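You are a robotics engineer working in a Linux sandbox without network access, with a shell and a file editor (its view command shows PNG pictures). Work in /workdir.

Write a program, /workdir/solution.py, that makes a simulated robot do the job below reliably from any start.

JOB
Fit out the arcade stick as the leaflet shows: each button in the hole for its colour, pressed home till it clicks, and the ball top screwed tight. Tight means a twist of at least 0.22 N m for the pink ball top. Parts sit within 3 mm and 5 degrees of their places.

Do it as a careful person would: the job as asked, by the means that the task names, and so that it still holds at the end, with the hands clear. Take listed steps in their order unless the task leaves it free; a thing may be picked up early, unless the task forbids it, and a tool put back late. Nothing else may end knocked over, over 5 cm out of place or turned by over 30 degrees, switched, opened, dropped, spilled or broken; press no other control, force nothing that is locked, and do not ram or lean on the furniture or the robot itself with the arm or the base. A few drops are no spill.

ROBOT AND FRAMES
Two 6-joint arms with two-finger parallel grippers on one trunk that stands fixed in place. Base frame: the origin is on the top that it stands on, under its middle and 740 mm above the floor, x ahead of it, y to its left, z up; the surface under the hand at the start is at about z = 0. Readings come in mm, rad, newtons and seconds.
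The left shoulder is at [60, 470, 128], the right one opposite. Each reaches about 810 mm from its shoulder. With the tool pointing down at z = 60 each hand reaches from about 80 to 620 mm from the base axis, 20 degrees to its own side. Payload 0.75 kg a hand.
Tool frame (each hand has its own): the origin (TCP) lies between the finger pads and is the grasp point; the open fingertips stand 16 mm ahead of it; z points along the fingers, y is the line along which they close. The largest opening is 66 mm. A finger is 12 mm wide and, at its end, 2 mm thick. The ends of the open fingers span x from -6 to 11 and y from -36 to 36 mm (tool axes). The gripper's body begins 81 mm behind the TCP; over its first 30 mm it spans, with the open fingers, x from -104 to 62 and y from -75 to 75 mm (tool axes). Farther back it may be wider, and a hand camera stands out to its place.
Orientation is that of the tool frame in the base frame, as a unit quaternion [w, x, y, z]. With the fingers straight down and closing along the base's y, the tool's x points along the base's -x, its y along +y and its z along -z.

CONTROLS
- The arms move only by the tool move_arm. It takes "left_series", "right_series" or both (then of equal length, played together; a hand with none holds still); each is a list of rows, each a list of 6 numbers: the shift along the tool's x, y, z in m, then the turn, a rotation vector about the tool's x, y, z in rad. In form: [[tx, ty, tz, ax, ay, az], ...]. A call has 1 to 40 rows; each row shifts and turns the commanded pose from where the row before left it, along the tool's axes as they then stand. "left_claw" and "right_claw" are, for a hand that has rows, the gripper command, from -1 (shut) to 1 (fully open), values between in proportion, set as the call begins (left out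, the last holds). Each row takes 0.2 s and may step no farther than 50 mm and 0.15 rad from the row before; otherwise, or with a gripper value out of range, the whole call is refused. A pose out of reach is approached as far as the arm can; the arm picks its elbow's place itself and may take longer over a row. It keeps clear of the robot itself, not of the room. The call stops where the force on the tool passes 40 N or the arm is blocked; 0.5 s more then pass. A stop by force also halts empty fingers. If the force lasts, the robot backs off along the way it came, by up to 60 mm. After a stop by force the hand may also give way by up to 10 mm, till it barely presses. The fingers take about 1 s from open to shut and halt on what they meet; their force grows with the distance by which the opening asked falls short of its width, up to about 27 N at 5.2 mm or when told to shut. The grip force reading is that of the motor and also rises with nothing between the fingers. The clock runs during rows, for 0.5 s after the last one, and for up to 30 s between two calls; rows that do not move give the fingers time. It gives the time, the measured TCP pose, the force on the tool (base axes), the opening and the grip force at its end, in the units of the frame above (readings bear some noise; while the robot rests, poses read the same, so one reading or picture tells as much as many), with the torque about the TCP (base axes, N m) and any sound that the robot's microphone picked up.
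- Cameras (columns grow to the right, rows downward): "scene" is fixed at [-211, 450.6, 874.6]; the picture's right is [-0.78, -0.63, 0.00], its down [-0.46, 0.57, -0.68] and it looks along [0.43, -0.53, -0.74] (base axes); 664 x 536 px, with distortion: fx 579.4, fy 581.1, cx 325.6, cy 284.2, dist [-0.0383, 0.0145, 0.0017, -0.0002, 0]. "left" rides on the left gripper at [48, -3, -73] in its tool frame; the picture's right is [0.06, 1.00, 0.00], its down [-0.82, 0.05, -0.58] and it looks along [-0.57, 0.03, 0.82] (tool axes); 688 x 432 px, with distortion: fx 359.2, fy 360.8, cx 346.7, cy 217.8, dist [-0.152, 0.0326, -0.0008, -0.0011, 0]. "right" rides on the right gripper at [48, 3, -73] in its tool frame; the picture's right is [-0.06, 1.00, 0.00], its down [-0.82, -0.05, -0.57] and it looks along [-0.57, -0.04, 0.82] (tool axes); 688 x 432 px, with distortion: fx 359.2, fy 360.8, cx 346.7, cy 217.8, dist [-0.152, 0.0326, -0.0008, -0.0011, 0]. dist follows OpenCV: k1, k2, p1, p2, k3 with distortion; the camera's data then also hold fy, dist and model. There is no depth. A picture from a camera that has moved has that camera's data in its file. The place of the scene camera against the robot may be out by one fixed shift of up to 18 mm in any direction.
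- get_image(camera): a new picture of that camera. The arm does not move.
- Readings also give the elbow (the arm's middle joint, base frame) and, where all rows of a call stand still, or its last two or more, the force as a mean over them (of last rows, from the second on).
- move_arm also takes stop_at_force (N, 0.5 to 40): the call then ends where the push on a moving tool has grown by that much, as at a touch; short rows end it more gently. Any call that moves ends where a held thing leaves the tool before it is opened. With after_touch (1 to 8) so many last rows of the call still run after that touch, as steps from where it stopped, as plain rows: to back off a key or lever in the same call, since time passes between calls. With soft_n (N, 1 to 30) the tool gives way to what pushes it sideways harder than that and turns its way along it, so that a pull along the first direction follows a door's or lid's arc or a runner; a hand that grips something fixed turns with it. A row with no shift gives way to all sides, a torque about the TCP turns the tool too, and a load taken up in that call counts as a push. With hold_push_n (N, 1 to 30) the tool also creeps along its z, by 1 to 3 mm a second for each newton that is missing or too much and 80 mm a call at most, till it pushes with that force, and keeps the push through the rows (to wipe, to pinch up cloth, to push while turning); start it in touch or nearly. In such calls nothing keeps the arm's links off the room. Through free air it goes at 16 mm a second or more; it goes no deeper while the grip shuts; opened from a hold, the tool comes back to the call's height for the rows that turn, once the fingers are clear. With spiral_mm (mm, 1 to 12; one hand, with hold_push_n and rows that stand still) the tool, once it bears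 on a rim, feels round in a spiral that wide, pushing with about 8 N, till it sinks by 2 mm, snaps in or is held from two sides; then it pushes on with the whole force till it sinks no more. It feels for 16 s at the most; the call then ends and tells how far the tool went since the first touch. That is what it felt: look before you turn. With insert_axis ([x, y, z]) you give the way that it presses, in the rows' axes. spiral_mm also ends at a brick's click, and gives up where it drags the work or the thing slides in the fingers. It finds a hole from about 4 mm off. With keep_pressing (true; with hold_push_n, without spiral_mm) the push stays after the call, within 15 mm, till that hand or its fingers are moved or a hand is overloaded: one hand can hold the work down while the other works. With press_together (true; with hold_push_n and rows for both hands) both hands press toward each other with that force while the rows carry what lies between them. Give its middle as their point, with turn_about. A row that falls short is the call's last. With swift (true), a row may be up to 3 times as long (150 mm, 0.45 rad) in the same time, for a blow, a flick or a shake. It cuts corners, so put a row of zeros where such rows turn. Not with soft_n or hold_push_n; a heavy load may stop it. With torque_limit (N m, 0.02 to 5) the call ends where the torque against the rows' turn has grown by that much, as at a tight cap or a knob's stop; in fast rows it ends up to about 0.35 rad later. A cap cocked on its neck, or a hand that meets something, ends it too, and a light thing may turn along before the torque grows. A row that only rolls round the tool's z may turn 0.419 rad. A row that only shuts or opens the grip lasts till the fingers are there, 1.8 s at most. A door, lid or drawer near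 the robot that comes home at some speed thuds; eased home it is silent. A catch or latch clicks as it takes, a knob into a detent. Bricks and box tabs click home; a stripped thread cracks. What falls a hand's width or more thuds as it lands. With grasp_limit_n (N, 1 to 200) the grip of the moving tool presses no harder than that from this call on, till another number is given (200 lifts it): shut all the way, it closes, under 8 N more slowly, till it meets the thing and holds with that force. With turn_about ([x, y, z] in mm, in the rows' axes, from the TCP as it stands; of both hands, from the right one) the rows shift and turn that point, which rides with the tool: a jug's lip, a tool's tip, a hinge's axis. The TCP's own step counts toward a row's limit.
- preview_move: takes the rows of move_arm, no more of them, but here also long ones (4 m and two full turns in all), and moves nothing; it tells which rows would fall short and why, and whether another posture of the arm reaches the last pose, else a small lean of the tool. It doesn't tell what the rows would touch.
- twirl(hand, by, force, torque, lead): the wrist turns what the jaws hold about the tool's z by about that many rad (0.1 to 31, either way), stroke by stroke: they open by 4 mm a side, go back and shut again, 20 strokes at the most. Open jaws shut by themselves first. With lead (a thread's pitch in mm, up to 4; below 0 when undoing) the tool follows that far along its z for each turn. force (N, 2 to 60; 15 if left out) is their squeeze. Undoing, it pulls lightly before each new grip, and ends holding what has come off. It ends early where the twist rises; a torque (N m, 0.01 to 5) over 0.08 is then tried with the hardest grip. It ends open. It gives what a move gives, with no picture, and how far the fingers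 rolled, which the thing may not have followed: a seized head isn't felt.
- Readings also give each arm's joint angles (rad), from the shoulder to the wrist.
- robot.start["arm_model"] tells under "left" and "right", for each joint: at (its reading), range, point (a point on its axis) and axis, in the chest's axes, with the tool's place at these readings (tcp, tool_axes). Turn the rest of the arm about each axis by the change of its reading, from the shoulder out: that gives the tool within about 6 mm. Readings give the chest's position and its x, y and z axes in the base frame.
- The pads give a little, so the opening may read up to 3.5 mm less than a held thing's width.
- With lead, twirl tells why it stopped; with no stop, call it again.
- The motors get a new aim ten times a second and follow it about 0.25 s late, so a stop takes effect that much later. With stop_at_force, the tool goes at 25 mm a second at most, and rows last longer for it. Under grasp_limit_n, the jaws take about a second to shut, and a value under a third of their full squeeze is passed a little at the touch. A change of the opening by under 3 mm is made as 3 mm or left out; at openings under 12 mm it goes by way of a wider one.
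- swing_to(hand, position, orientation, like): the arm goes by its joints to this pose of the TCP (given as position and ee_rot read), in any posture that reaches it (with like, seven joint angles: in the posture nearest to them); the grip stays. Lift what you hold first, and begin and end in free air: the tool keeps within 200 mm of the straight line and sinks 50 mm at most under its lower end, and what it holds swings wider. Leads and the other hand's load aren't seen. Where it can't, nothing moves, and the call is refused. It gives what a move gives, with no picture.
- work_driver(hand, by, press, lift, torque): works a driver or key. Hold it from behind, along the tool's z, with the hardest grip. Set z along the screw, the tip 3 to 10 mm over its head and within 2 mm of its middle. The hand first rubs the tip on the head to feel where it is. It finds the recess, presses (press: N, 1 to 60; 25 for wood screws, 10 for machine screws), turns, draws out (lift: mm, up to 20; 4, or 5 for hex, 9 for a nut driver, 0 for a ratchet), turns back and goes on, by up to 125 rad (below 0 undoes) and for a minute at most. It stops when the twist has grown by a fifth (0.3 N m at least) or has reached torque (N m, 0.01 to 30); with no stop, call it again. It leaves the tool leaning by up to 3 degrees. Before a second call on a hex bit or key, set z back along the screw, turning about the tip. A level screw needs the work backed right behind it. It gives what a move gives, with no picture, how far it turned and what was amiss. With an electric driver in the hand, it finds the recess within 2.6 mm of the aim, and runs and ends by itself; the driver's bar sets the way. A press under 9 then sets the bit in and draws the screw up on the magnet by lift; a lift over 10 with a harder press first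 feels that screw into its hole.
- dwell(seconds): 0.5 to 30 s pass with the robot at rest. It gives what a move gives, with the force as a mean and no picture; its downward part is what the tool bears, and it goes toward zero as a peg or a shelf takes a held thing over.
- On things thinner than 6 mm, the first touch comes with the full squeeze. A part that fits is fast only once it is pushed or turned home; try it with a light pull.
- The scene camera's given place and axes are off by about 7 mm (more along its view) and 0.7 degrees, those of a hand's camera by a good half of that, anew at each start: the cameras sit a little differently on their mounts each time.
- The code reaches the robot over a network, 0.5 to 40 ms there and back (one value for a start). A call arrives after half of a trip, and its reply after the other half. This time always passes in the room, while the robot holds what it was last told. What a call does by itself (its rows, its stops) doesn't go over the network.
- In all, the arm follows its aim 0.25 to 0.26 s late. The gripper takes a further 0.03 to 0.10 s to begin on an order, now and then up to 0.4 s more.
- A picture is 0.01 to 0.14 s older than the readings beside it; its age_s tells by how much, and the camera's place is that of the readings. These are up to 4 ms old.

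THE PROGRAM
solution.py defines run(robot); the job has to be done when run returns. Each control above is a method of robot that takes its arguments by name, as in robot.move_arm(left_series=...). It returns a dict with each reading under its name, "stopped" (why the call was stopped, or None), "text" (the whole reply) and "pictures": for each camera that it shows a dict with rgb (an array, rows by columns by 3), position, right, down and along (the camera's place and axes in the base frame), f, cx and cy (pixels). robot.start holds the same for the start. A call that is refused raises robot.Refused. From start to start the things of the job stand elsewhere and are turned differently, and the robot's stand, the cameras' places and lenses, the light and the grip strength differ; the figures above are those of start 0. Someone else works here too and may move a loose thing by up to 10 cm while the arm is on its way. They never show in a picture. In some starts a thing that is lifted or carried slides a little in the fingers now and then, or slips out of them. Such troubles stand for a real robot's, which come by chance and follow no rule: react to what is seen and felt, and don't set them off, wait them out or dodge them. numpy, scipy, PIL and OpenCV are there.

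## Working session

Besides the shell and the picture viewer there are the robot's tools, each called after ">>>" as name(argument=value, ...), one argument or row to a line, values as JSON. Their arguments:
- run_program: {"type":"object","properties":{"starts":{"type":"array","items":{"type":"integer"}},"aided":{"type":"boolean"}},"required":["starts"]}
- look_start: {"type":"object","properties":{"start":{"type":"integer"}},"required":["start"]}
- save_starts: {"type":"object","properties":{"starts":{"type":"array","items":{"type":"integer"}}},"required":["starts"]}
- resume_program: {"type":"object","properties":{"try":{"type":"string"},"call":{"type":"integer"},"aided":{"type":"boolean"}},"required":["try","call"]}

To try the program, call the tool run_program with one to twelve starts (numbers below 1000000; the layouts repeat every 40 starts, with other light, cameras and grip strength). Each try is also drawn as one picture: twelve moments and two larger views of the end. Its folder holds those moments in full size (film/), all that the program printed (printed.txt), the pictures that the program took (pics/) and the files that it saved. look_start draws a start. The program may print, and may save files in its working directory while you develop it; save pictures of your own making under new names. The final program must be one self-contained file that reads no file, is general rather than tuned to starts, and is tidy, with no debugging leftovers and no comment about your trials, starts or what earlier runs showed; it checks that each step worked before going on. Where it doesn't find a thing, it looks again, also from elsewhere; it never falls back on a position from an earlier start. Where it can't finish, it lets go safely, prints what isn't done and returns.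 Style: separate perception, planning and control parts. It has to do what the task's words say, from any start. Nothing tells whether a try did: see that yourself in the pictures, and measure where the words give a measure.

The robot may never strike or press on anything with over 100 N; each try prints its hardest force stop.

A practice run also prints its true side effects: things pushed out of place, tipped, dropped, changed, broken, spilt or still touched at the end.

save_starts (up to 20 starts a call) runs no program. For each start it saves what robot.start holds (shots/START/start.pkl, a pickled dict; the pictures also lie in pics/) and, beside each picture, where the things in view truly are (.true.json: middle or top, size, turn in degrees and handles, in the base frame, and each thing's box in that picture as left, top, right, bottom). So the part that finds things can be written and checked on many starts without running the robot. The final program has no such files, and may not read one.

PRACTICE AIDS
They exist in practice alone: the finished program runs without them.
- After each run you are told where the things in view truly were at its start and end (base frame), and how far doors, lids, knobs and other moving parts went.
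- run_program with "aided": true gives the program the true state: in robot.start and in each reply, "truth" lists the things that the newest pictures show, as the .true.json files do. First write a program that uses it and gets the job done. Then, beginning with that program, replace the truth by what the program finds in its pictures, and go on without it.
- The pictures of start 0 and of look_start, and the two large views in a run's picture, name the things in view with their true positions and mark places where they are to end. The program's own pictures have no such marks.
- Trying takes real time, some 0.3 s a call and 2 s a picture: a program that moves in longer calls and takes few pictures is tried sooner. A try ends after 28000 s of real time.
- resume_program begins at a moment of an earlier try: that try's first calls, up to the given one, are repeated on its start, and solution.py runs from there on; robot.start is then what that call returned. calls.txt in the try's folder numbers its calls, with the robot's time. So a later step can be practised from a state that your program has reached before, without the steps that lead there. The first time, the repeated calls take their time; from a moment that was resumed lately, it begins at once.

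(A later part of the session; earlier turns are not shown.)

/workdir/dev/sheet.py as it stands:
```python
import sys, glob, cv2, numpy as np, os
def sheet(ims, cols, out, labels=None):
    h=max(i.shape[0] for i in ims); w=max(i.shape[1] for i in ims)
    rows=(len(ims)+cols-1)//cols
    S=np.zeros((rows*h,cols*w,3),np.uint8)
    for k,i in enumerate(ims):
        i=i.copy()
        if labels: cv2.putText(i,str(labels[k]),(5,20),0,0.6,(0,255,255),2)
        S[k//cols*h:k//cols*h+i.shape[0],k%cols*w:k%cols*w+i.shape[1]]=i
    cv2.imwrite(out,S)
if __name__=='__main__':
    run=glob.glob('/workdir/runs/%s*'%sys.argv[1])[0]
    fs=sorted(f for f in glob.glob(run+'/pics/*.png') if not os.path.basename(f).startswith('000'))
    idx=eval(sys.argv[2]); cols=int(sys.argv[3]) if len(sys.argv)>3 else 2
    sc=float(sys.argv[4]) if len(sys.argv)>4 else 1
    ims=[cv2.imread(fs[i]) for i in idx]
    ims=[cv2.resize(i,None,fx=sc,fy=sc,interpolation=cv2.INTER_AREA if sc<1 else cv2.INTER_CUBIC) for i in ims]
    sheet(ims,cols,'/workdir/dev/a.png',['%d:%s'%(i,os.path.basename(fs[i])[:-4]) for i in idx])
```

View /workdir/dev/a.png

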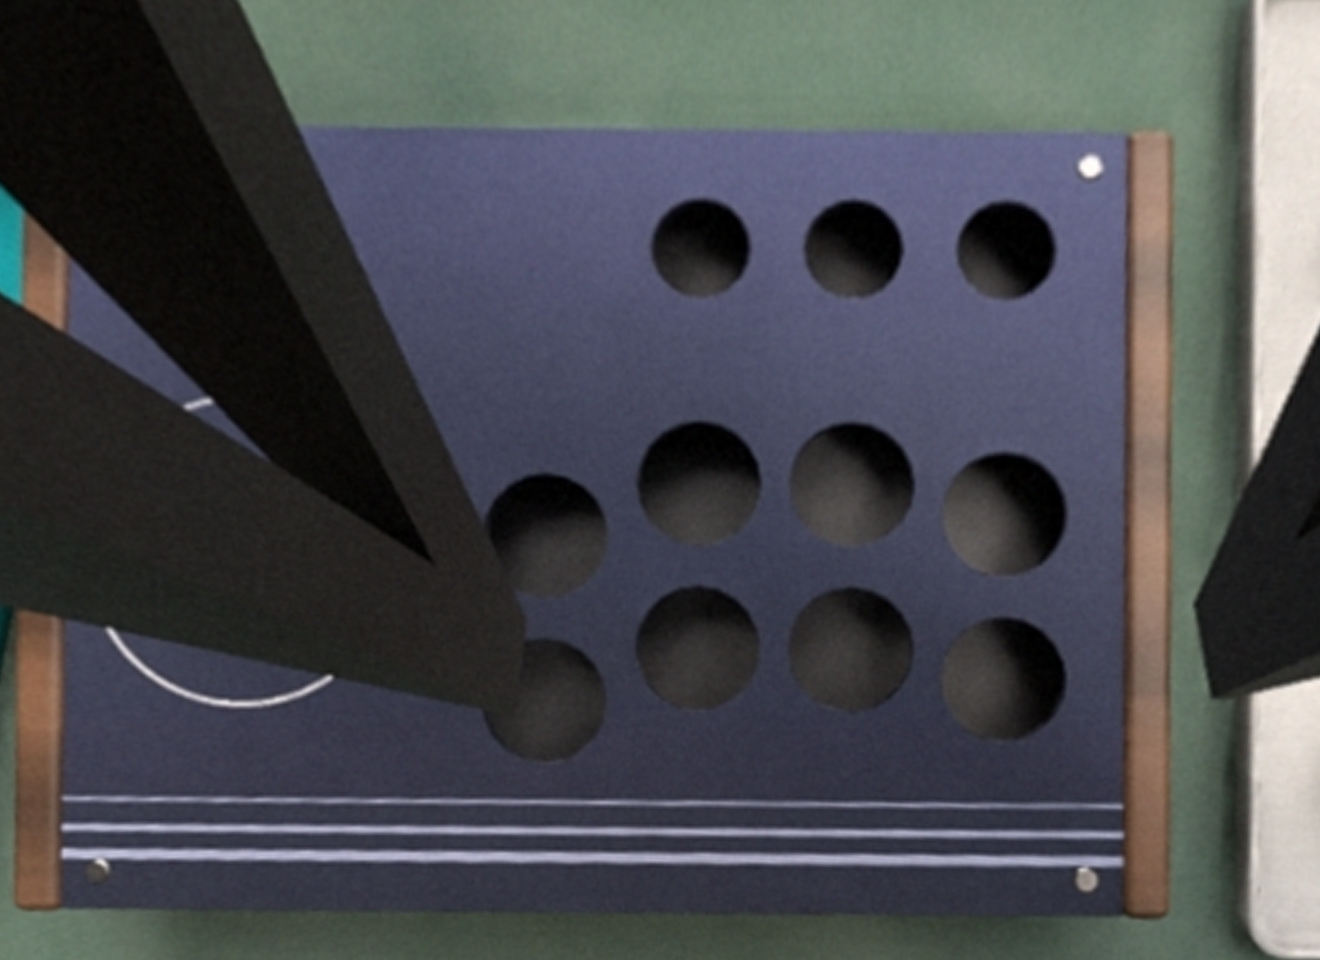

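```bash
cd /workdir; cat > dev/reach.py <<'EOF'
import json, numpy as np
H=np.array([[25,66],[62,66],[99,66],[-12,-4],[25,9],[62,9],[99,2],[-12,-44],[25,-31],[62,-31],[99,-38],[-85,-8]])
SL=np.array([60,470]);SR=np.array([60,-470])
def d(p,S): return np.linalg.norm(np.atleast_2d(p)-S,axis=1).round().astype(int)
for s in range(40):
    T=json.load(open(f'shots/{s}/pics/000_scene.true.json'))['things']
    c=T[0]; a=np.radians(c['yaw']); R=np.array([[np.cos(a),-np.sin(a)],[np.sin(a),np.cos(a)]])
    P=H@R.T+c['centre'][:2]
    sm=np.array(sorted([t['centre'][:2] for t in T if 'small' in t['name']],key=lambda p:p[1]))
    w=np.array([t['centre'][:2] for t in T if t['name'] in('shaft sleeve','dust washer','pink ball top')])
    print(s,int(c['yaw']),'smallH L',d(P[:3],SL),'R',d(P[:3],SR).max(),'| bigH R',d(P[3:11],SR).min(),d(P[3:11],SR).max(),'| stick L',d(P[11],SL)[0],'R',d(P[11],SR)[0],'| small R',d(sm,SR),'lever R',d(w,SR))
for th in (0,10,15,20,25,30,35,40,45):
    t=np.radians(th); print(th,[round(199.8*np.sin(t)+np.sqrt((605.9*k)**2-(z+199.8*np.cos(t)-128)**2)) for k in (1,0.97) for z in (25,60,100,130)])
EOF
python3 dev/reach.py
```

```text
0 -90 smallH L [621 654 687] R 493 | bigH R 373 487 | stick L 489 R 551 | small R [682 758 833] lever R [693 767 841]
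1 -92 smallH L [668 702 736] R 418 | bigH R 299 413 | stick L 537 R 478 | small R [611 684 759] lever R [636 708 779]
2 -95 smallH L [631 663 695] R 465 | bigH R 351 467 | stick L 499 R 534 | small R [670 741 813] lever R [712 779 847]
3 -96 smallH L [633 665 697] R 470 | bigH R 356 472 | stick L 501 R 539 | small R [658 733 807] lever R [685 756 828]
4 85 smallH L [530 497 464] R 552 | bigH R 473 588 | stick L 661 R 412 | small R [677 750 824] lever R [709 778 850]
5 -89 smallH L [633 667 701] R 470 | bigH R 349 462 | stick L 502 R 526 | small R [665 735 806] lever R [708 774 841]
6 15 smallH L [516 525 537] R 587 | bigH R 431 545 | stick L 578 R 409 | small R [669 740 812] lever R [707 775 844]
7 -7 smallH L [484 505 528] R 566 | bigH R 426 508 | stick L 506 R 450 | small R [661 732 805] lever R [698 767 836]
8 -167 smallH L [626 625 627] R 379 | bigH R 393 489 | stick L 569 R 508 | small R [664 739] lever R [676 750 824]
9 -167 smallH L [686 685 686] R 339 | bigH R 343 445 | stick L 628 R 470 | small R [595 661 729] lever R [650 711 774]
10 152 smallH L [693 670 648] R 308 | bigH R 357 412 | stick L 719 R 391 | small R [569 637 708] lever R [616 680]
11 2 smallH L [510 528 547] R 584 | bigH R 432 533 | stick L 545 R 433 | small R [684 758 834] lever R [701 847]
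12 -7 smallH L [529 551 574] R 560 | bigH R 414 504 | stick L 544 R 429 | small R [652 722 794] lever R [694 761 829]
13 161 smallH L [597 578 560] R 392 | bigH R 446 502 | stick L 610 R 481 | small R [652 724 797] lever R [689 757 827]
14 98 smallH L [572 535 498] R 463 | bigH R 397 509 | stick L 689 R 343 | small R [626 698 770] lever R [732 802]
15 -90 smallH L [634 667 701] R 470 | bigH R 350 464 | stick L 502 R 528 | small R [675 748 821] lever R [708 778 848]
16 -93 smallH L [625 657 690] R 469 | bigH R 354 469 | stick L 493 R 535 | small R [667 737 809] lever R [709 775 843]
17 -89 smallH L [695 730 765] R 398 | bigH R 275 386 | stick L 567 R 448 | small R [580 653 727] lever R [609 679 751]
18 -93 smallH L [626 659 691] R 479 | bigH R 363 478 | stick L 494 R 544 | small R [670 743 816] lever R [703 772 843]
19 -86 smallH L [709 744 779] R 419 | bigH R 292 397 | stick L 581 R 454 | small R [574 645 716] lever R [617 684 752]
20 -172 smallH L [698 694 692] R 328 | bigH R 339 436 | stick L 651 R 459 | small R [582 654 727] lever R [617 686 756]
21 -166 smallH L [647 644 643] R 402 | bigH R 401 506 | stick L 598 R 533 | small R [655 727 800] lever R [692 761 830]
22 167 smallH L [615 600 587] R 364 | bigH R 418 479 | stick L 610 R 464 | small R [645 717 790] lever R [678 747 817]
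23 -90 smallH L [624 657 691] R 480 | bigH R 360 474 | stick L 493 R 538 | small R [696 771 846] lever R [704 778 852]
24 1 smallH L [519 535 553] R 554 | bigH R 403 502 | stick L 557 R 409 | small R [653 722 793] lever R [699 765 831]
25 -175 smallH L [653 645 639] R 385 | bigH R 402 496 | stick L 620 R 513 | small R [640 707 776] lever R [691 754 820]
26 -172 smallH L [663 657 652] R 383 | bigH R 392 491 | stick L 624 R 513 | small R [633 701 770] lever R [683 747 812]
27 -2 smallH L [548 565 584] R 526 | bigH R 375 473 | stick L 582 R 383 | small R [607 682 757] lever R [625 697 771]
28 -171 smallH L [621 616 613] R 405 | bigH R 420 515 | stick L 580 R 533 | small R [658 733 807] lever R [677 750 822]
29 -180 smallH L [611 601 594] R 394 | bigH R 429 509 | stick L 585 R 513 | small R [652 723 795] lever R [696 763 829]
30 -169 smallH L [635 634 635] R 363 | bigH R 382 474 | stick L 580 R 490 | small R [637 775] lever R [687 750 816]
31 -92 smallH L [639 670 703] R 501 | bigH R 381 494 | stick L 506 R 558 | small R [664 733 802] lever R [712 776 842]
32 -96 smallH L [707 740 774] R 371 | bigH R 253 368 | stick L 576 R 435 | small R [569 640 712] lever R [611 678 746]
33 -89 smallH L [649 682 715] R 495 | bigH R 372 482 | stick L 517 R 543 | small R [655 727 799] lever R [692 761 830]
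34 85 smallH L [529 496 463] R 548 | bigH R 468 583 | stick L 661 R 406 | small R [677 751] lever R [691]
35 -21 smallH L [538 567 597] R 549 | bigH R 421 488 | stick L 518 R 457 | small R [667 739 812] lever R [699 769 839]
36 -16 smallH L [602 627 654] R 512 | bigH R 369 456 | stick L 596 R 389 | small R [605 675 745] lever R [651 716 783]
37 -1 smallH L [515 534 555] R 575 | bigH R 424 522 | stick L 544 R 431 | small R [642 710 778] lever R [693 756]
38 160 smallH L [611 592 575] R 372 | bigH R 422 477 | stick L 621 R 453 | small R [636 711 784] lever R [660 731 804]
39 -89 smallH L [621 655 689] R 478 | bigH R 358 472 | stick L 490 R 536 | small R [674 748 822] lever R [691 765 838]
0 [598, 591, 581, 571, 580, 573, 562, 552]
10 [633, 627, 617, 607, 615, 608, 598, 588]
15 [651, 645, 635, 625, 633, 626, 616, 606]
20 [668, 662, 653, 644, 650, 644, 634, 625]
25 [685, 680, 671, 662, 667, 661, 652, 643]
30 [702, 697, 688, 680, 683, 678, 669, 661]
35 [717, 713, 705, 697, 699, 694, 686, 678]
40 [732, 728, 721, 714, 714, 710, 703, 695]
45 [746, 743, 736, 730, 728, 724, 718, 711]
```

```bash
cd /workdir; cat > dev/lib0.py <<'EOF'
import numpy as np, pickle, time
from scipy.spatial.transform import Rotation as Rot
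np.set_printoptions(precision=2, suppress=True, linewidth=170)
def R_of(q): return Rot.from_quat([q[1],q[2],q[3],q[0]]).as_matrix()
def rot(v): return Rot.from_rotvec(v).as_matrix()
def rvec(R): return Rot.from_matrix(R).as_rotvec()
DOWN=np.diag([-1.,1,-1])
def down(yaw,pitch=0): return rot([0,0,np.radians(yaw)])@rot([0,np.radians(pitch),0])@DOWN
USE=[0,1,3,4,5,6]
class Chain:
    def __init__(s,start,h):
        m=start['arm_model'][h]; c=np.array([0,0,128.])
        s.at=np.array(m['at'])[USE]; s.ax=np.array(m['axis'])[USE]; s.ax/=np.linalg.norm(s.ax,axis=1)[:,None]
        s.pt=np.array(m['point'])[USE]+c; s.tcp=np.array(m['tcp'])+c; s.R=Rot.from_matrix(np.array(m['tool_axes']).T).as_matrix()
    def fk(s,q,jac=False):
        R=np.eye(3); t=np.zeros(3); A=[];P=[]
        for a,p,d in zip(s.ax,s.pt,q-s.at):
            A.append(R@a);P.append(R@p+t)
            Rj=rot(a*d); t=t+R@(p-Rj@p); R=R@Rj
        p=R@s.tcp+t
        if not jac: return p,R@s.R
        A=np.array(A);P=np.array(P)
        return p,R@s.R,np.vstack([np.cross(A,p-P).T,A.T])
    def ik(s,p,R,q):
        q=np.array(q,float)
        for i in range(40):
            p0,R0,J=s.fk(q,True); e=np.r_[p-p0,rvec(R@R0.T)]
            d=np.linalg.solve(J,e); m=np.abs(d).max()
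            q+=d*min(1,0.3/max(m,1e-9))
            if m<1e-7: break
        return q
def rows_to(p0,R0,p,R,step=30,n=None):
    rv=rvec(R0.T@R)
    n=n or int(max(1,np.ceil(np.linalg.norm(p-p0)/step),np.ceil(np.linalg.norm(rv)/0.12)))
    rows=[];Rc=R0
    for i in range(n):
        rows.append(list(Rc.T@(p-p0)/n/1000)+list(rv/n)); Rc=Rc@rot(rv/n)
    return rows
EOF
cat > solution.py <<'EOF'
import sys; sys.path.insert(0,'/workdir/dev')
from lib0 import *
def run(robot):
    H=('left','right'); S=robot.start
    ch={h:Chain(S,h) for h in H}
    cmd={h:(np.array(S[h+'_position']),R_of(S[h+'_ee_rot'])) for h in H}
    qc={h:np.array(S[h+'_joint angles'])[USE] for h in H}
    LOG=[]
    def go(tag,T,**kw):
        n=max(len(rows_to(*cmd[h],*T[h])) for h in H)
        r=robot.move_arm(**{h+'_series':rows_to(*cmd[h],*T[h],n=n) for h in H},**kw)
        for h in H:
            cmd[h]=T[h]; qc[h]=ch[h].ik(*T[h],qc[h])
        LOG.append((tag,{h:qc[h].copy() for h in H},r)); return r
    def goq(tag,Q): return go(tag,{h:ch[h].fk(Q[h]) for h in H})
    go('a',{'left':(np.array([280,150,170.]),down(-50)),'right':(np.array([330,-330,170.]),down(20))})
    for i in range(3): LOG.append(('dwell',dict(qc),robot.dwell(seconds=1)))
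    q0=dict(qc)
    for j in range(6):
        st=0.005 if j in (1,2) else 0.004
        for k in list(range(1,9))+list(range(7,-7,-1))+[0]:
            goq('j%d'%j,{h:q0[h]+np.eye(6)[j]*k*st for h in H})
    pickle.dump((S['arm_model'],LOG),open('log.pkl','wb'))
EOF
```

```text
(no output)
```

>>> run_program(
  starts=[1],
)

```text
start 1: the program ran to its end; ended at 111 s after 142 calls; force stops 0; side effects: none; picture: runs/006_start1/film.png
truly, at the start (base frame, mm): arcade stick case middle [257.0, -117.0, 44.0], turned -92.0 degrees; shaft sleeve middle [326.0, 108.0, 17.0], turned -95.0 degrees; dust washer middle [333.0, 183.0, 17.0], turned -95.0 degrees; red arcade button middle [296.0, -389.0, 18.0], turned 142.0 degrees; yellow arcade button middle [225.0, -330.0, 18.0], turned -90.0 degrees; green arcade button middle [375.0, -405.0, 18.0], turned -90.0 degrees; blue arcade button middle [225.0, -480.0, 18.0], turned -90.0 degrees; yellow arcade button middle [300.0, -480.0, 18.0], turned -90.0 degrees; blue arcade button middle [375.0, -330.0, 18.0], turned -90.0 degrees; red arcade button middle [225.0, -405.0, 18.0], turned -90.0 degrees; green arcade button middle [300.0, -330.0, 18.0], turned -90.0 degrees; small white button middle [234.0, 192.0, 18.0], turned -95.0 degrees; small orange button middle [227.0, 118.0, 18.0], turned -95.0 degrees; small white button middle [241.0, 267.0, 18.0], turned -95.0 degrees; pink ball top middle [340.0, 257.0, 20.0], turned -95.0 degrees; white button tray middle [315.0, -410.0, 6.0], turned -90.0 degrees
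truly, at the end (base frame, mm): arcade stick case middle [257.0, -117.0, 44.0], turned -92.0 degrees; shaft sleeve middle [326.0, 108.0, 17.0], turned -95.0 degrees; dust washer middle [333.0, 183.0, 17.0], turned -95.0 degrees; red arcade button middle [296.0, -389.0, 18.0], turned 142.0 degrees; yellow arcade button middle [225.0, -330.0, 18.0], turned -90.0 degrees; green arcade button middle [375.0, -405.0, 18.0], turned -90.0 degrees; blue arcade button middle [225.0, -480.0, 18.0], turned -90.0 degrees; yellow arcade button middle [300.0, -480.0, 18.0], turned -90.0 degrees; blue arcade button middle [375.0, -330.0, 18.0], turned -90.0 degrees; red arcade button middle [225.0, -405.0, 18.0], turned -90.0 degrees; green arcade button middle [300.0, -330.0, 18.0], turned -90.0 degrees; small white button middle [234.0, 192.0, 18.0], turned -95.0 degrees; small orange button middle [227.0, 118.0, 18.0], turned -95.0 degrees; small white button middle [241.0, 267.0, 18.0], turned -95.0 degrees; teal lever tray middle [293.0, 187.0, 11.0], turned -95.0 degrees; white button tray middle [315.0, -410.0, 6.0], turned -90.0 degrees
```

```bash
cd /workdir; python3 -c "import matplotlib; print(matplotlib.__version__)"; cat > dev/an1.py <<'EOF'
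import sys; sys.path.insert(0,'/workdir/dev')
from lib0 import *
M,L=pickle.load(open(sys.argv[1],'rb'))
np.set_printoptions(precision=1,linewidth=220)
for h in ('left','right'):
    ch=Chain({'arm_model':M},h)
    def qm(r): return ch.ik(np.array(r[h+'_position']),R_of(r[h+'_ee_rot']),np.array(r[h+'_joint angles'])[USE])
    for t,qc,r in L[:4]: print(h,t,1000*(np.array(r[h+'_joint angles'])[USE]-qc[h]),r[h+'_position'],r[h+'_contact_force'])
    q0=L[0][1][h]
    for j in range(6):
        E=[(qc[h],np.array(r[h+'_joint angles'])[USE],qm(r)) for t,qc,r in L if t=='j%d'%j]
        if h=='left' and j in(0,1): print(' cmd',' '.join('%3.0f'%(1000*(e[0][j]-q0[j])) for e in E))
        print(' j%d '%j,' '.join('%3.0f'%(1000*(e[1][j]-q0[j])) for e in E))
EOF
python3 dev/an1.py runs/006_start1/log.pkl
```

```text
left a [  1.5  -6.6  16.  -10.    0.3  11.1] [278.9, 154.8, 167.7] [-3.7, 5.5, -1.0]
left dwell [  3.5  -5.6  15.  -10.    0.3  11.1] [278.7, 153.4, 167.8] [-2.7, 5.6, -0.9]
left dwell [  3.5  -5.6  13.  -10.    0.3  11.1] [278.9, 153.0, 168.0] [-2.6, 4.7, -0.4]
left dwell [  3.5  -3.6  11.  -10.   -1.7  11.1] [279.1, 152.7, 168.2] [-2.4, 3.7, 0.1]
 cmd   4   8  12  16  20  24  28  32  28  24  20  16  12   8   4  -0  -4  -8 -12 -16 -20 -24  -0
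 j0    8  11  15  16  20  23  29  36  36  32  29  23  18  15  13   8   4  -1  -5 -10 -12 -15   1
 cmd   5  10  15  20  25  30  35  40  35  30  25  20  15  10   5   0  -5 -10 -15 -20 -25 -30  -0
 j1   -2  -2   3   8  15  22  26  33  33  33  33  33  33  33  33  28  26  17  15   7   5  -2  -4
 j2    6   9  13  18  23  27  34  37  39  37  36  29  25  23  16  16   9   1   1 -10 -10 -13   2
 j3  -10 -10  -3   3   3   9   9  16  16  16   9   9   2   2  -5  -5 -12 -17 -19 -26 -26 -31 -14
 j4   -2   0   2   5  12  19  21  24  24  24  21  21  16  12   9   3   0  -5 -10 -10 -16 -21  -7
 j5    8  13  13  18  24  25  29  34  34  34  29  29  24  18  18  13   8   3   3  -2  -6 -11   4
right a [-3.3 -9.4 -8.1 -3.1  6.1  0.5] [331.4, -331.7, 175.3] [0.2, 0.0, 2.4]
right dwell [-3.3 -9.4 -4.1 -3.1  1.1  0.5] [331.0, -331.5, 174.1] [0.8, 0.0, 3.1]
right dwell [-3.3 -9.4 -2.1 -3.1  1.1  0.5] [330.7, -331.5, 173.7] [-0.2, -0.2, 3.0]
right dwell [-3.3 -9.4 -2.1 -3.1  1.1  0.5] [330.8, -331.5, 173.4] [0.1, -0.8, 2.8]
 j0   -0   5  11  14  18  21  26  30  30  26  25  23  18  12   9   5  -0  -7  -9 -14 -17 -22  -3
 j1   -2   1   8  15  22  24  31  34  34  34  34  34  34  31  29  19  15  13  13   1  -1 -11  -8
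 j2    1   6  10  13  15  24  29  34  34  34  34  25  24  15  10   8   1  -9  -9 -13 -16 -27  -8
 j3   -3   3   3  12  12  19  21  28  28  21  21  16   9   9   2   2  -5 -10 -10 -17 -17 -23  -5
 j4    1   6   8  15  15  22  22  31  31  31  31  22  22  13  13   4   4  -4  -6  -6 -15 -15  -8
 j5   -2   4   5  11  16  19  25  25  25  25  18  18  18  11   4   4  -2  -2  -9 -16 -16 -23  -9Traceback (most recent call last):
  File "<string>", line 1, in <module>
    import matplotlib; print(matplotlib.__version__)
    ^^^^^^^^^^^^^^^^^
ModuleNotFoundError: No module named 'matplotlib'
```

```bash
cd /workdir; cat >> dev/an1.py <<'EOF'
    for j in range(6):
        E=[(qc[h],qm(r)) for t,qc,r in L if t=='j%d'%j]
        print(' e%d '%j,' '.join('%5.1f'%(1000*(e[1][j]-e[0][j])) for e in E))
    print(' others during j3..5'); 
    E=np.array([qm(r)-qc[h] for t,qc,r in L if t in('j2','j3','j4','j5')])*1000
    for j in range(3): print('   ',' '.join('%5.1f'%x for x in E[::4,j]))
EOF
python3 dev/an1.py runs/006_start1/log.pkl | grep -E "^ e|^   "
```

```text
 e0    3.5   2.6   1.9  -1.2  -1.1  -1.5   1.0   1.9   6.8   7.9   7.3   7.6   5.2   7.3   7.5   6.6   6.5   5.9   8.1   6.1   7.8   8.2   1.0
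 e1   -7.0 -11.8 -11.8 -10.9  -8.3  -6.6 -10.0  -7.5  -1.2   3.4   8.3  13.7  18.6  21.7  27.7  27.5  31.2  26.0  31.4  27.3  32.1  28.2  -1.9
 e2    0.8  -0.8  -3.3  -2.5  -2.4  -1.9  -1.7  -0.6   3.1   6.7  10.3   6.7  11.6  12.7  12.0  15.6  14.4  11.7  14.9  10.2  16.4  17.0   2.2
 e3  -14.8 -18.8 -14.4 -13.9 -16.2 -14.6 -18.6 -15.3 -11.3  -7.3 -10.6  -8.3  -8.9  -4.9  -9.9  -5.9  -8.2  -9.8  -5.8 -10.8  -6.8  -8.4 -13.2
 e4   -6.0  -9.9  -9.2  -8.8  -8.3  -5.8  -9.8  -7.9  -3.8   0.6  -0.7   3.4   5.1   6.4   5.5   6.1   3.1   3.5   1.6   5.6   3.5   3.2  -7.4
 e5    3.9   6.4   2.3   2.8   6.0   2.0   2.5   2.9   6.9  10.9   9.9  14.0  11.2   9.8  13.9  13.4  11.1   8.9  12.9  12.5  13.3  13.5   5.8
      5.8   6.0   6.0   6.4   6.0   6.3   6.2   6.2   6.3   5.7   5.5   5.9   5.6   5.5   5.8   6.9   6.2   6.2   6.6   6.6   6.1   5.8   5.8
     -1.8  -1.6  -2.1  -0.9  -0.4  -1.4  -0.5  -0.2  -0.2   0.9   0.3   0.9   1.2   0.7   1.1   2.1   2.7   1.5   2.3   2.0   1.9   2.3   1.8
      0.8  -2.4   3.1  11.6  14.4  16.4   6.8   7.8   9.5  10.0  10.6   8.9   8.7   9.9   8.4   6.5   6.0   6.9   6.9   7.9   9.7  10.3  11.2
 e0   -5.0  -2.4  -1.9  -1.7  -1.0  -1.3  -2.0  -3.5   0.5   0.8   3.0   5.4   4.1   4.2   4.4   4.0   3.7   1.2   3.9   2.5   1.5   1.2  -3.9
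 e1   -7.0  -8.1  -6.0  -3.7  -3.1  -6.4  -4.7  -5.9  -0.7   4.6   9.6  14.5  19.4  21.7  24.2  19.6  19.0  23.5  27.5  21.5  24.1  19.5  -7.7
 e2   -3.7  -3.8  -5.3  -8.5 -11.7  -7.3  -4.8  -6.7  -0.7   4.3   8.3   7.0   7.7   5.4   4.6   9.2   4.1   0.2   5.4   6.4   7.9   4.1  -7.2
 e3   -5.8  -2.8  -6.8  -4.3  -8.3  -5.2  -9.2  -4.8  -0.8  -3.3   0.7   0.2  -3.6   0.4  -2.7   1.3  -0.5  -3.0   1.0   0.5   4.5   0.1  -4.5
 e4   -2.9  -0.0  -4.4  -2.8  -7.1  -0.4  -4.7  -0.4   3.3   6.7  11.0   6.0  10.3   5.9   9.9   5.8   9.9   3.4   5.5   9.8   4.9   8.9  -7.1
 e5   -6.1  -2.9  -4.8  -5.3  -2.3  -4.0  -3.4  -7.4  -3.6   0.4  -0.4   3.5   7.5   3.1  -1.1   2.8   4.0   8.0   5.5   3.5   5.6   3.3  -8.5
      5.2   4.0   3.8   1.9   2.6   2.1   1.7   3.7   0.9   0.7   1.3  -0.6   3.8   4.2   3.5   4.2   1.3  -1.6  -1.0   0.5  -0.2  -0.7  -0.0
     -7.5  -2.2  -2.0  -1.3  -0.4   0.5   0.3   1.7   1.0   2.1   2.2   1.7   1.7   2.9   2.6   3.2   2.4   3.7   2.1   2.5   3.4   2.1   4.0
     -3.7 -11.7  -0.7   7.7   4.1   7.9  -5.1  -6.4  -5.0  -5.6  -4.7  -3.6  -3.1  -3.5  -2.7  -3.3  -3.5  -4.9  -2.2  -2.9  -4.6  -2.9  -4.5
```

```bash
cd /workdir; cat > solution.py <<'EOF'
import sys; sys.path.insert(0,'/workdir/dev')
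from lib0 import *
def run(robot):
    H=('left','right'); S=robot.start
    cmd={h:(np.array(S[h+'_position']),R_of(S[h+'_ee_rot'])) for h in H}
    LOG=[]; rng=np.random.default_rng(int(S['right_position'][0]))
    T={t['name']:t for t in S['truth']}; c=np.array(T['arcade stick case']['centre'])
    def go(h,p,R,claw=None):
        p=np.array(p,float)
        a={h+'_series':rows_to(*cmd[h],p,R,step=40)+[[0]*6]*(1 if claw is None else 3)}
        if claw is not None: a[h+'_claw']=claw
        r=robot.move_arm(**a); cmd[h]=(p,R); 
        if r['stopped']: print(h,p,r['stopped'])
        return r
    def look(tag,h,p,R,claw=None):
        r=go(h,p,R,claw); i=robot.get_image(camera=h); LOG.append((tag,h,r,i['pictures'][h],cmd[h]))
    g=np.array(T['green arcade button']['centre'])
    for claw in (1,0.5,0,-0.6,-1): look('finger','right',[390,g[1]-120,60],down(0),claw)
    go('right',[330,-330,220],down(0),1)
    for h,sg in (('right',1),('left',-1)):
        sh=np.array([60,-470*sg]); k=0
        if h=='left': go(h,[300,300,250],down(-30))
        while k<(14 if h=='right' else 10):
            z=rng.uniform(130,230); yaw=rng.uniform(-100,100); pitch=rng.uniform(-5,20); roll=rng.uniform(-10,10)
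            aim=c[:2]+rng.uniform(-60,60,2)
            az=np.degrees(np.arctan2(*(aim-sh)[::-1]))
            R=down(az+yaw,pitch)@rot([np.radians(roll),0,0])
            d=R@np.array([-0.28,0,0.96]); cam=R@np.array([48,0,-73.])
            p=np.r_[aim,50]-d*(z+cam[2]-50)/-d[2]-cam
            w=p-200*R[:,2]
            if np.linalg.norm(w-np.r_[sh,128])>585 or p[0]>340 or p[0]<190: continue
            look('case',h,p,R); k+=1
        go(h,[300,-330*sg,250],down(0))
    pickle.dump((S,LOG),open('log.pkl','wb'))
EOF
```

```text
(no output)
```

>>> run_program(
  starts=[0,4,7],
  aided=true,
)

```text
start 0: the program ran to its end; ended at 84 s after 62 calls; force stops 0; side effects: none; picture: runs/007_start0/film.png
truly, at the start (base frame, mm): arcade stick case middle [290.0, -51.0, 44.0], turned -90.0 degrees; shaft sleeve middle [303.0, 179.0, 17.0], turned -100.0 degrees; dust washer middle [316.0, 253.0, 17.0], turned -100.0 degrees; red arcade button middle [300.0, -355.0, 18.0], turned -90.0 degrees; yellow arcade button middle [225.0, -280.0, 18.0], turned -90.0 degrees; green arcade button middle [375.0, -355.0, 18.0], turned -90.0 degrees; blue arcade button middle [225.0, -430.0, 18.0], turned -90.0 degrees; yellow arcade button middle [300.0, -430.0, 18.0], turned -90.0 degrees; blue arcade button middle [375.0, -280.0, 18.0], turned -90.0 degrees; red arcade button middle [225.0, -355.0, 18.0], turned -90.0 degrees; green arcade button middle [300.0, -280.0, 18.0], turned -90.0 degrees; small white button middle [218.0, 271.0, 18.0], turned -100.0 degrees; small orange button middle [204.0, 197.0, 18.0], turned -100.0 degrees; small white button middle [231.0, 345.0, 18.0], turned -100.0 degrees; pink ball top middle [329.0, 327.0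, 20.0], turned -100.0 degrees; purple t-shirt middle [592.0, 438.0, 44.0], its own corners (two of the hem, then the upper outer ends) [[498.0, 430.0, 3.0], [602.0, 456.0, 2.0], [511.0, 309.0, 12.0], [523.0, 497.0, 1.0]], the middle of its top edge [702.0, 406.0, 5.0], 12% lying open
truly, at the end (base frame, mm): arcade stick case middle [290.0, -51.0, 44.0], turned -90.0 degrees; shaft sleeve middle [303.0, 179.0, 17.0], turned -100.0 degrees; dust washer middle [316.0, 253.0, 17.0], turned -100.0 degrees; red arcade button middle [300.0, -355.0, 18.0], turned -90.0 degrees; yellow arcade button middle [225.0, -280.0, 18.0], turned -90.0 degrees; green arcade button middle [361.0, -427.0, 18.0], turned -84.0 degrees; blue arcade button middle [225.0, -430.0, 18.0], turned -90.0 degrees; yellow arcade button middle [300.0, -430.0, 18.0], turned -90.0 degrees; blue arcade button middle [375.0, -280.0, 18.0], turned -90.0 degrees; red arcade button middle [225.0, -355.0, 18.0], turned -90.0 degrees; green arcade button middle [300.0, -280.0, 18.0], turned -90.0 degrees; small white button middle [218.0, 271.0, 18.0], turned -100.0 degrees; small orange button middle [204.0, 197.0, 18.0], turned -100.0 degrees; small white button middle [231.0, 345.0, 18.0], turned -100.0 degrees; pink ball top middle [329.0, 327.0, 20.0], turned -100.0 degrees; white button tray middle [315.0, -360.0, 6.0], turned -90.0 degrees

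start 4: the program ran to its end; ended at 71 s after 62 calls; force stops 0; side effects: none; picture: runs/007_start4/film.png
truly, at the start (base frame, mm): arcade stick case middle [309.0, -57.0, 44.0], turned 85.0 degrees; shaft sleeve middle [340.0, 181.0, 17.0], turned -91.0 degrees; dust washer middle [341.0, 256.0, 17.0], turned -91.0 degrees; red arcade button middle [316.0, -369.0, 18.0], turned 135.0 degrees; yellow arcade button middle [225.0, -280.0, 18.0], turned -90.0 degrees; green arcade button middle [375.0, -355.0, 18.0], turned -90.0 degrees; blue arcade button middle [225.0, -430.0, 18.0], turned -90.0 degrees; yellow arcade button middle [300.0, -430.0, 18.0], turned -90.0 degrees; blue arcade button middle [375.0, -280.0, 18.0], turned -90.0 degrees; red arcade button middle [225.0, -355.0, 18.0], turned -90.0 degrees; green arcade button middle [300.0, -280.0, 18.0], turned -90.0 degrees; small white button middle [241.0, 258.0, 18.0], turned -91.0 degrees; small orange button middle [240.0, 183.0, 18.0], turned -91.0 degrees; small white button middle [243.0, 333.0, 18.0], turned -91.0 degrees; pink ball top middle [343.0, 331.0, 20.0], turned -91.0 degrees; white button tray middle [315.0, -360.0, 6.0], turned -90.0 degrees
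truly, at the end (base frame, mm): arcade stick case middle [309.0, -57.0, 44.0], turned 85.0 degrees; shaft sleeve middle [340.0, 181.0, 17.0], turned -91.0 degrees; dust washer middle [341.0, 256.0, 17.0], turned -91.0 degrees; red arcade button middle [316.0, -369.0, 18.0], turned 135.0 degrees; yellow arcade button middle [225.0, -280.0, 18.0], turned -90.0 degrees; green arcade button middle [375.0, -355.0, 18.0], turned -90.0 degrees; blue arcade button middle [225.0, -430.0, 18.0], turned -90.0 degrees; yellow arcade button middle [300.0, -430.0, 18.0], turned -90.0 degrees; blue arcade button middle [375.0, -280.0, 18.0], turned -90.0 degrees; red arcade button middle [225.0, -355.0, 18.0], turned -90.0 degrees; green arcade button middle [300.0, -280.0, 18.0], turned -90.0 degrees; small white button middle [241.0, 258.0, 18.0], turned -91.0 degrees; small orange button middle [240.0, 183.0, 18.0], turned -91.0 degrees; small white button middle [243.0, 333.0, 18.0], turned -91.0 degrees; pink ball top middle [343.0, 331.0, 20.0], turned -91.0 degrees; white button tray middle [315.0, -360.0, 6.0], turned -90.0 degrees

start 7: the program ran to its end; ended at 94 s after 62 calls; force stops 0; side effects: none; picture: runs/007_start7/film.png
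truly, at the start (base frame, mm): arcade stick case middle [233.0, -31.0, 44.0], turned -7.0 degrees; shaft sleeve middle [346.0, 167.0, 17.0], turned -88.0 degrees; dust washer middle [344.0, 242.0, 17.0], turned -88.0 degrees; red arcade button middle [268.0, -329.0, 18.0], turned -2.0 degrees; yellow arcade button middle [217.0, -273.0, 18.0], turned -88.0 degrees; green arcade button middle [369.0, -343.0, 18.0], turned -88.0 degrees; blue arcade button middle [221.0, -423.0, 18.0], turned -88.0 degrees; yellow arcade button middle [296.0, -420.0, 18.0], turned -88.0 degrees; blue arcade button middle [366.0, -268.0, 18.0], turned -88.0 degrees; red arcade button middle [219.0, -348.0, 18.0], turned -88.0 degrees; green arcade button middle [292.0, -271.0, 18.0], turned -88.0 degrees; small white button middle [244.0, 239.0, 18.0], turned -88.0 degrees; small orange button middle [246.0, 164.0, 18.0], turned -88.0 degrees; small white button middle [242.0, 314.0, 18.0], turned -88.0 degrees; pink ball top middle [342.0, 317.0, 20.0], turned -88.0 degrees; purple t-shirt middle [592.0, 438.0, 44.0], its own corners (two of the hem, then the upper outer ends) [[498.0, 430.0, 3.0], [602.0, 456.0, 2.0], [511.0, 309.0, 12.0], [523.0, 497.0, 1.0]], the middle of its top edge [702.0, 406.0, 5.0], 12% lying open
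truly, at the end (base frame, mm): arcade stick case middle [233.0, -31.0, 44.0], turned -7.0 degrees; shaft sleeve middle [346.0, 167.0, 17.0], turned -88.0 degrees; dust washer middle [344.0, 242.0, 17.0], turned -88.0 degrees; red arcade button middle [268.0, -329.0, 18.0], turned -2.0 degrees; yellow arcade button middle [217.0, -273.0, 18.0], turned -88.0 degrees; green arcade button middle [369.0, -343.0, 18.0], turned -88.0 degrees; blue arcade button middle [221.0, -423.0, 18.0], turned -88.0 degrees; yellow arcade button middle [296.0, -420.0, 18.0], turned -88.0 degrees; blue arcade button middle [366.0, -268.0, 18.0], turned -88.0 degrees; red arcade button middle [219.0, -348.0, 18.0], turned -88.0 degrees; green arcade button middle [292.0, -271.0, 18.0], turned -88.0 degrees; small white button middle [244.0, 239.0, 18.0], turned -88.0 degrees; small orange button middle [246.0, 164.0, 18.0], turned -88.0 degrees; small white button middle [242.0, 314.0, 18.0], turned -88.0 degrees; pink ball top middle [342.0, 317.0, 20.0], turned -88.0 degrees; white button tray middle [309.0, -350.0, 6.0], turned -88.0 degrees
```

```bash
cd /workdir; python3 - <<'EOF'
import sys; sys.path.insert(0,'dev')
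from sheet import *; import pickle
ims=[];lab=[]
S,L=pickle.load(open('runs/007_start0/log.pkl','rb'))
for t,h,r,p,c in L[:5]: ims.append(p['rgb'][...,::-1]); lab.append(r['right_finger_gap'])
S,L=pickle.load(open('runs/007_start4/log.pkl','rb'))
ims.append(L[4][3]['rgb'][...,::-1]); lab.append(L[4][2]['right_finger_gap'])
sheet(ims,3,'dev/a.png',lab)
EOF
```

```text
(no output)
```

View /workdir/dev/a.png

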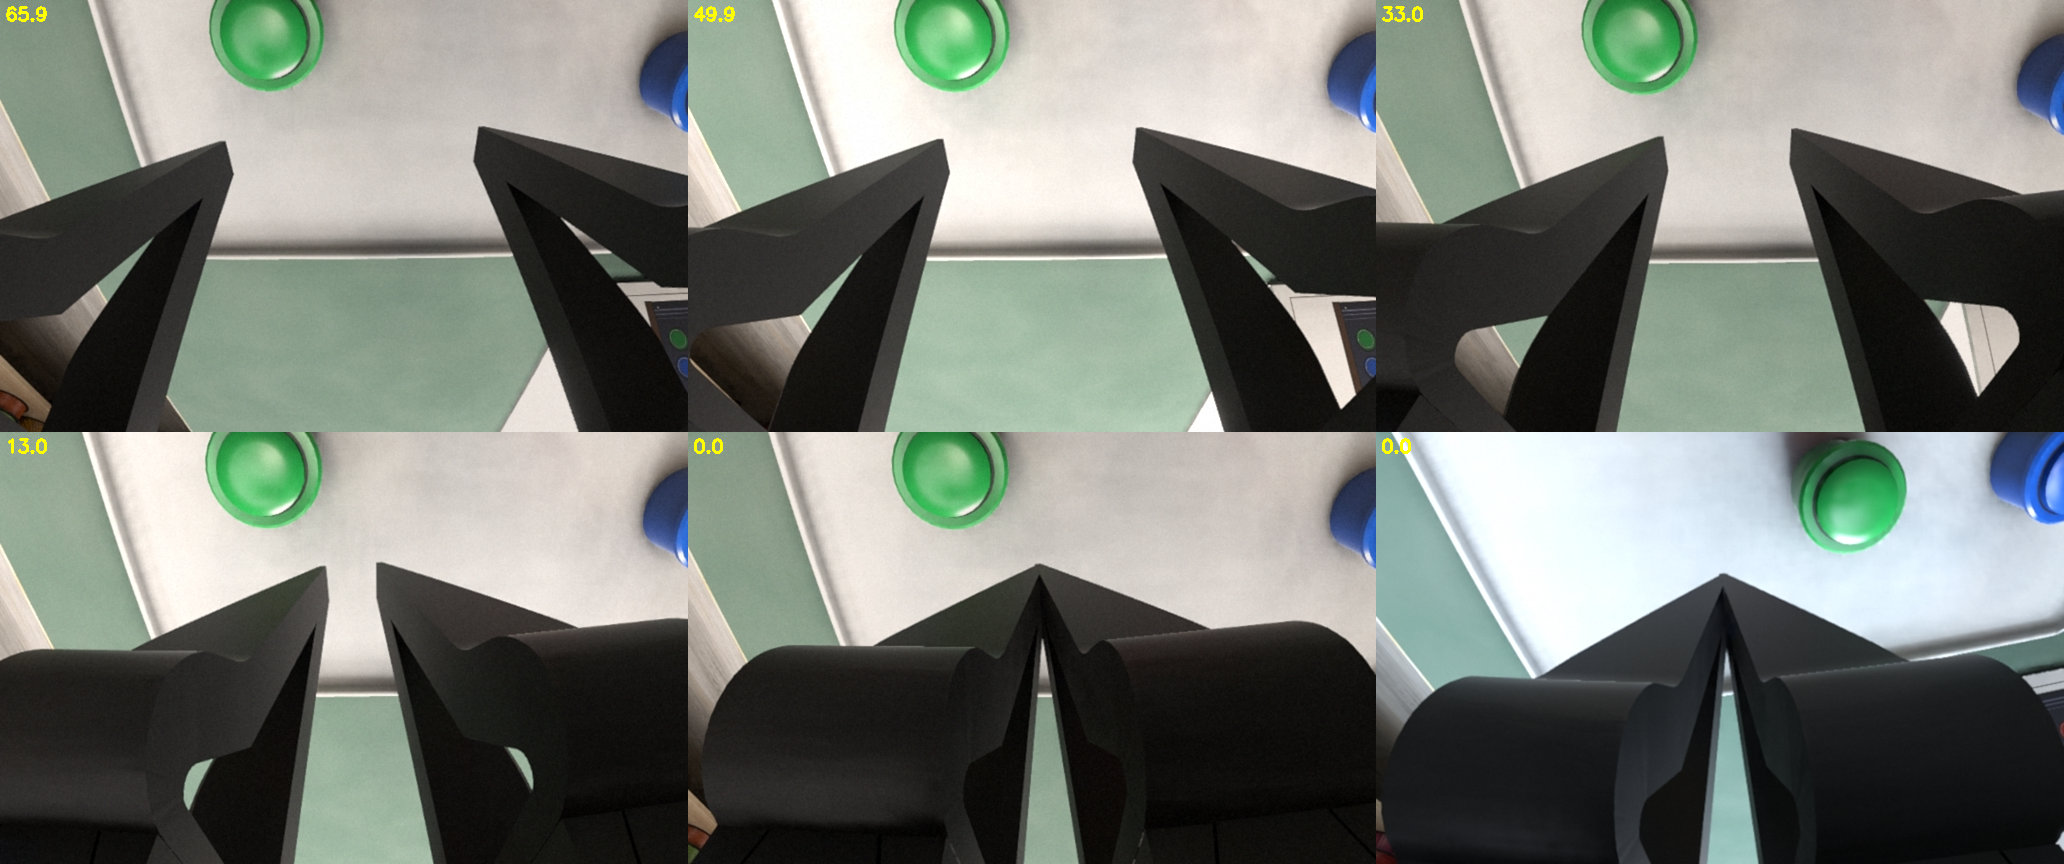

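```bash
cd /workdir; cat > dev/vis0.py <<'EOF'
from lib0 import *
import cv2
from scipy.ndimage import map_coordinates
from scipy.optimize import least_squares
class View:
    def __init__(s,c):
        s.rgb=c['rgb']; s.f=np.array([c['f'],c['fy']]); s.c=np.array([c['cx'],c['cy']]); s.D=np.array(c['dist'],float)
        s.R=Rot.from_matrix(np.array([c['right'],c['down'],c['along']]).T).as_matrix(); s.t=np.array(c['position'],float)
        s.im=cv2.GaussianBlur(s.rgb.astype(np.float32),(0,0),0.7)
        s.gray=s.im.mean(2); s.blue=s.im[...,2]-0.5*(s.im[...,0]+s.im[...,1]); s.h,s.w=s.gray.shape
    def proj(s,X):
        z=np.maximum(X[...,2],1e-3); x=X[...,0]/z; y=X[...,1]/z; r=np.minimum(x*x+y*y,2.5); D=s.D
        k=1+D[0]*r+D[1]*r*r
        return np.stack([x*k+2*D[2]*x*y+D[3]*(r+2*x*x),y*k+D[2]*(r+2*y*y)+2*D[3]*x*y],-1)*s.f+s.c
    def rays(s,uv):
        K=np.array([[s.f[0],0,s.c[0]],[0,s.f[1],s.c[1]],[0,0,1]])
        n=cv2.undistortPointsIter(np.array(uv,float).reshape(-1,1,2),K,s.D,None,None,(3,50,1e-9)).reshape(-1,2)
        return np.c_[n,np.ones(len(n))]
def search(img,p,n,rng,ridge=False,w=4):
    """offset along n of the strongest rising step (or bright ridge)"""
    s=np.arange(-rng-2,rng+2.01,0.25)
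    q=p[:,None]+n[:,None]*s[None,:,None]
    h,wd=img.shape
    ok=(q[...,0].min(1)>1)&(q[...,0].max(1)<wd-2)&(q[...,1].min(1)>1)&(q[...,1].max(1)<h-2)
    v=map_coordinates(img,[q[...,1],q[...,0]],order=1)
    g=v[:,8:-8]-0.5*(v[:,16:]+v[:,:-16]) if ridge else v[:,12:-4]-v[:,4:-12]
    j=g.argmax(1); top=g.max(1); ok&=(j>0)&(j<g.shape[1]-1)
    wt=np.clip(g-0.6*top[:,None],0,None)*(np.abs(np.arange(g.shape[1])[None]-j[:,None])<=6)
    return (wt@s[8:-8])/np.maximum(wt.sum(1),1e-9), np.where(ok,top,0)
MOUNT={'left':(np.array([47.55,-2.8,-72.35]),rot(np.radians([-28.08,-26.44,83.62]))),'right':(np.array([47.8,3.15,-72.6]),rot(np.radians([-26.92,-28.54,90.2])))}
EOF
cat > dev/finger0.py <<'EOF'
import sys; sys.path.insert(0,'/workdir/dev')
from vis0 import *
import glob
# mean nominal mount from the readings
M={'left':[],'right':[]}
obs=[]
for s in range(40):
    S=pickle.load(open(f'shots/{s}/start.pkl','rb'))
    for h in M:
        v=View(S['pictures'][h]); R=R_of(S[h+'_ee_rot']); M[h].append(np.r_[R.T@(v.t-S[h+'_position']),np.degrees(rvec(R.T@v.R))])
        obs.append(((s,h),h,v,S[h+'_finger_gap']))
for h in M: print(h,np.mean(M[h],0),np.std(M[h],0),[ (o[2].f[0]) for o in obs if o[1]==h][:6])
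for s in (0,4,7):
    S,L=pickle.load(open(f'runs/007_start{s}/log.pkl','rb'))
    for t,h,r,p,c in L[:4]: obs.append(((s,h),h,View(p),r[h+'_finger_gap']))
# triangulate first guess from start 0
v=obs[80][2]; t0,R0=MOUNT['right']
def tri(a,b,gap):
    d1,d2=(v.rays([a,b])@R0.T); d2=d2*[1,-1,1]; t2=t0*[1,-1,1]
    k=np.linalg.lstsq(np.c_[d1,-d2],t2-t0,rcond=None)[0]; return t0+k[0]*d1
for name,a,b in (('A',(479,127),(225,141)),('B',(474,160),(233,173))):
    d=v.rays([a,b])@R0.T
    k=(65.9)/(d[0,1]-d[1,1]); print(name,t0+k*d[0],t0+k*d[1])
# inner edge and outer edge points at two openings
def meet(p1,g1,line2,g2):
    d=(v.rays([p1])@R0.T)[0]; e=v.rays(line2)@R0.T; n=np.cross(e[0],e[1])
    sh=np.array([0,(g2-g1)/2,0]); k=-(n@sh)/(n@d); return t0+k*d-[0,g1/2,0]
print('inner',meet((579,430),65.9,[(1791-1376,163),(1856-1376,430)],33))
print('outer',meet((686,178),65.9,[(1797-1376,129),(2020-1376,193)],33))
pickle.dump([(k,h,dict(rgb=v.rgb,f=v.f[0],fy=v.f[1],cx=v.c[0],cy=v.c[1],dist=v.D,right=v.R[:,0],down=v.R[:,1],along=v.R[:,2],position=v.t),g) for k,h,v,g in obs],open('dev/fobs.pkl','wb'))
EOF
python3 dev/finger0.py
```

```text
left [ 47.62  -2.88 -72.27 -28.05 -26.42  83.62] [0.35 0.37 0.25 0.07 0.08 0.05] [np.float64(359.2), np.float64(359.2), np.float64(359.2), np.float64(359.2), np.float64(359.2), np.float64(359.2)]
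right [ 47.73   2.89 -72.64 -26.88 -28.51  90.21] [0.41 0.42 0.19 0.08 0.07 0.06] [np.float64(359.2), np.float64(359.2), np.float64(359.2), np.float64(359.2), np.float64(359.2), np.float64(359.2)]
A [12.92 35.6  14.95] [ 13.76 -30.3   12.8 ]
B [ 3.36 35.5  15.05] [  4.33 -30.4   12.99]
inner [-12.21   4.65 -50.38]
outer [ 18.81  28.01 -24.47]
```

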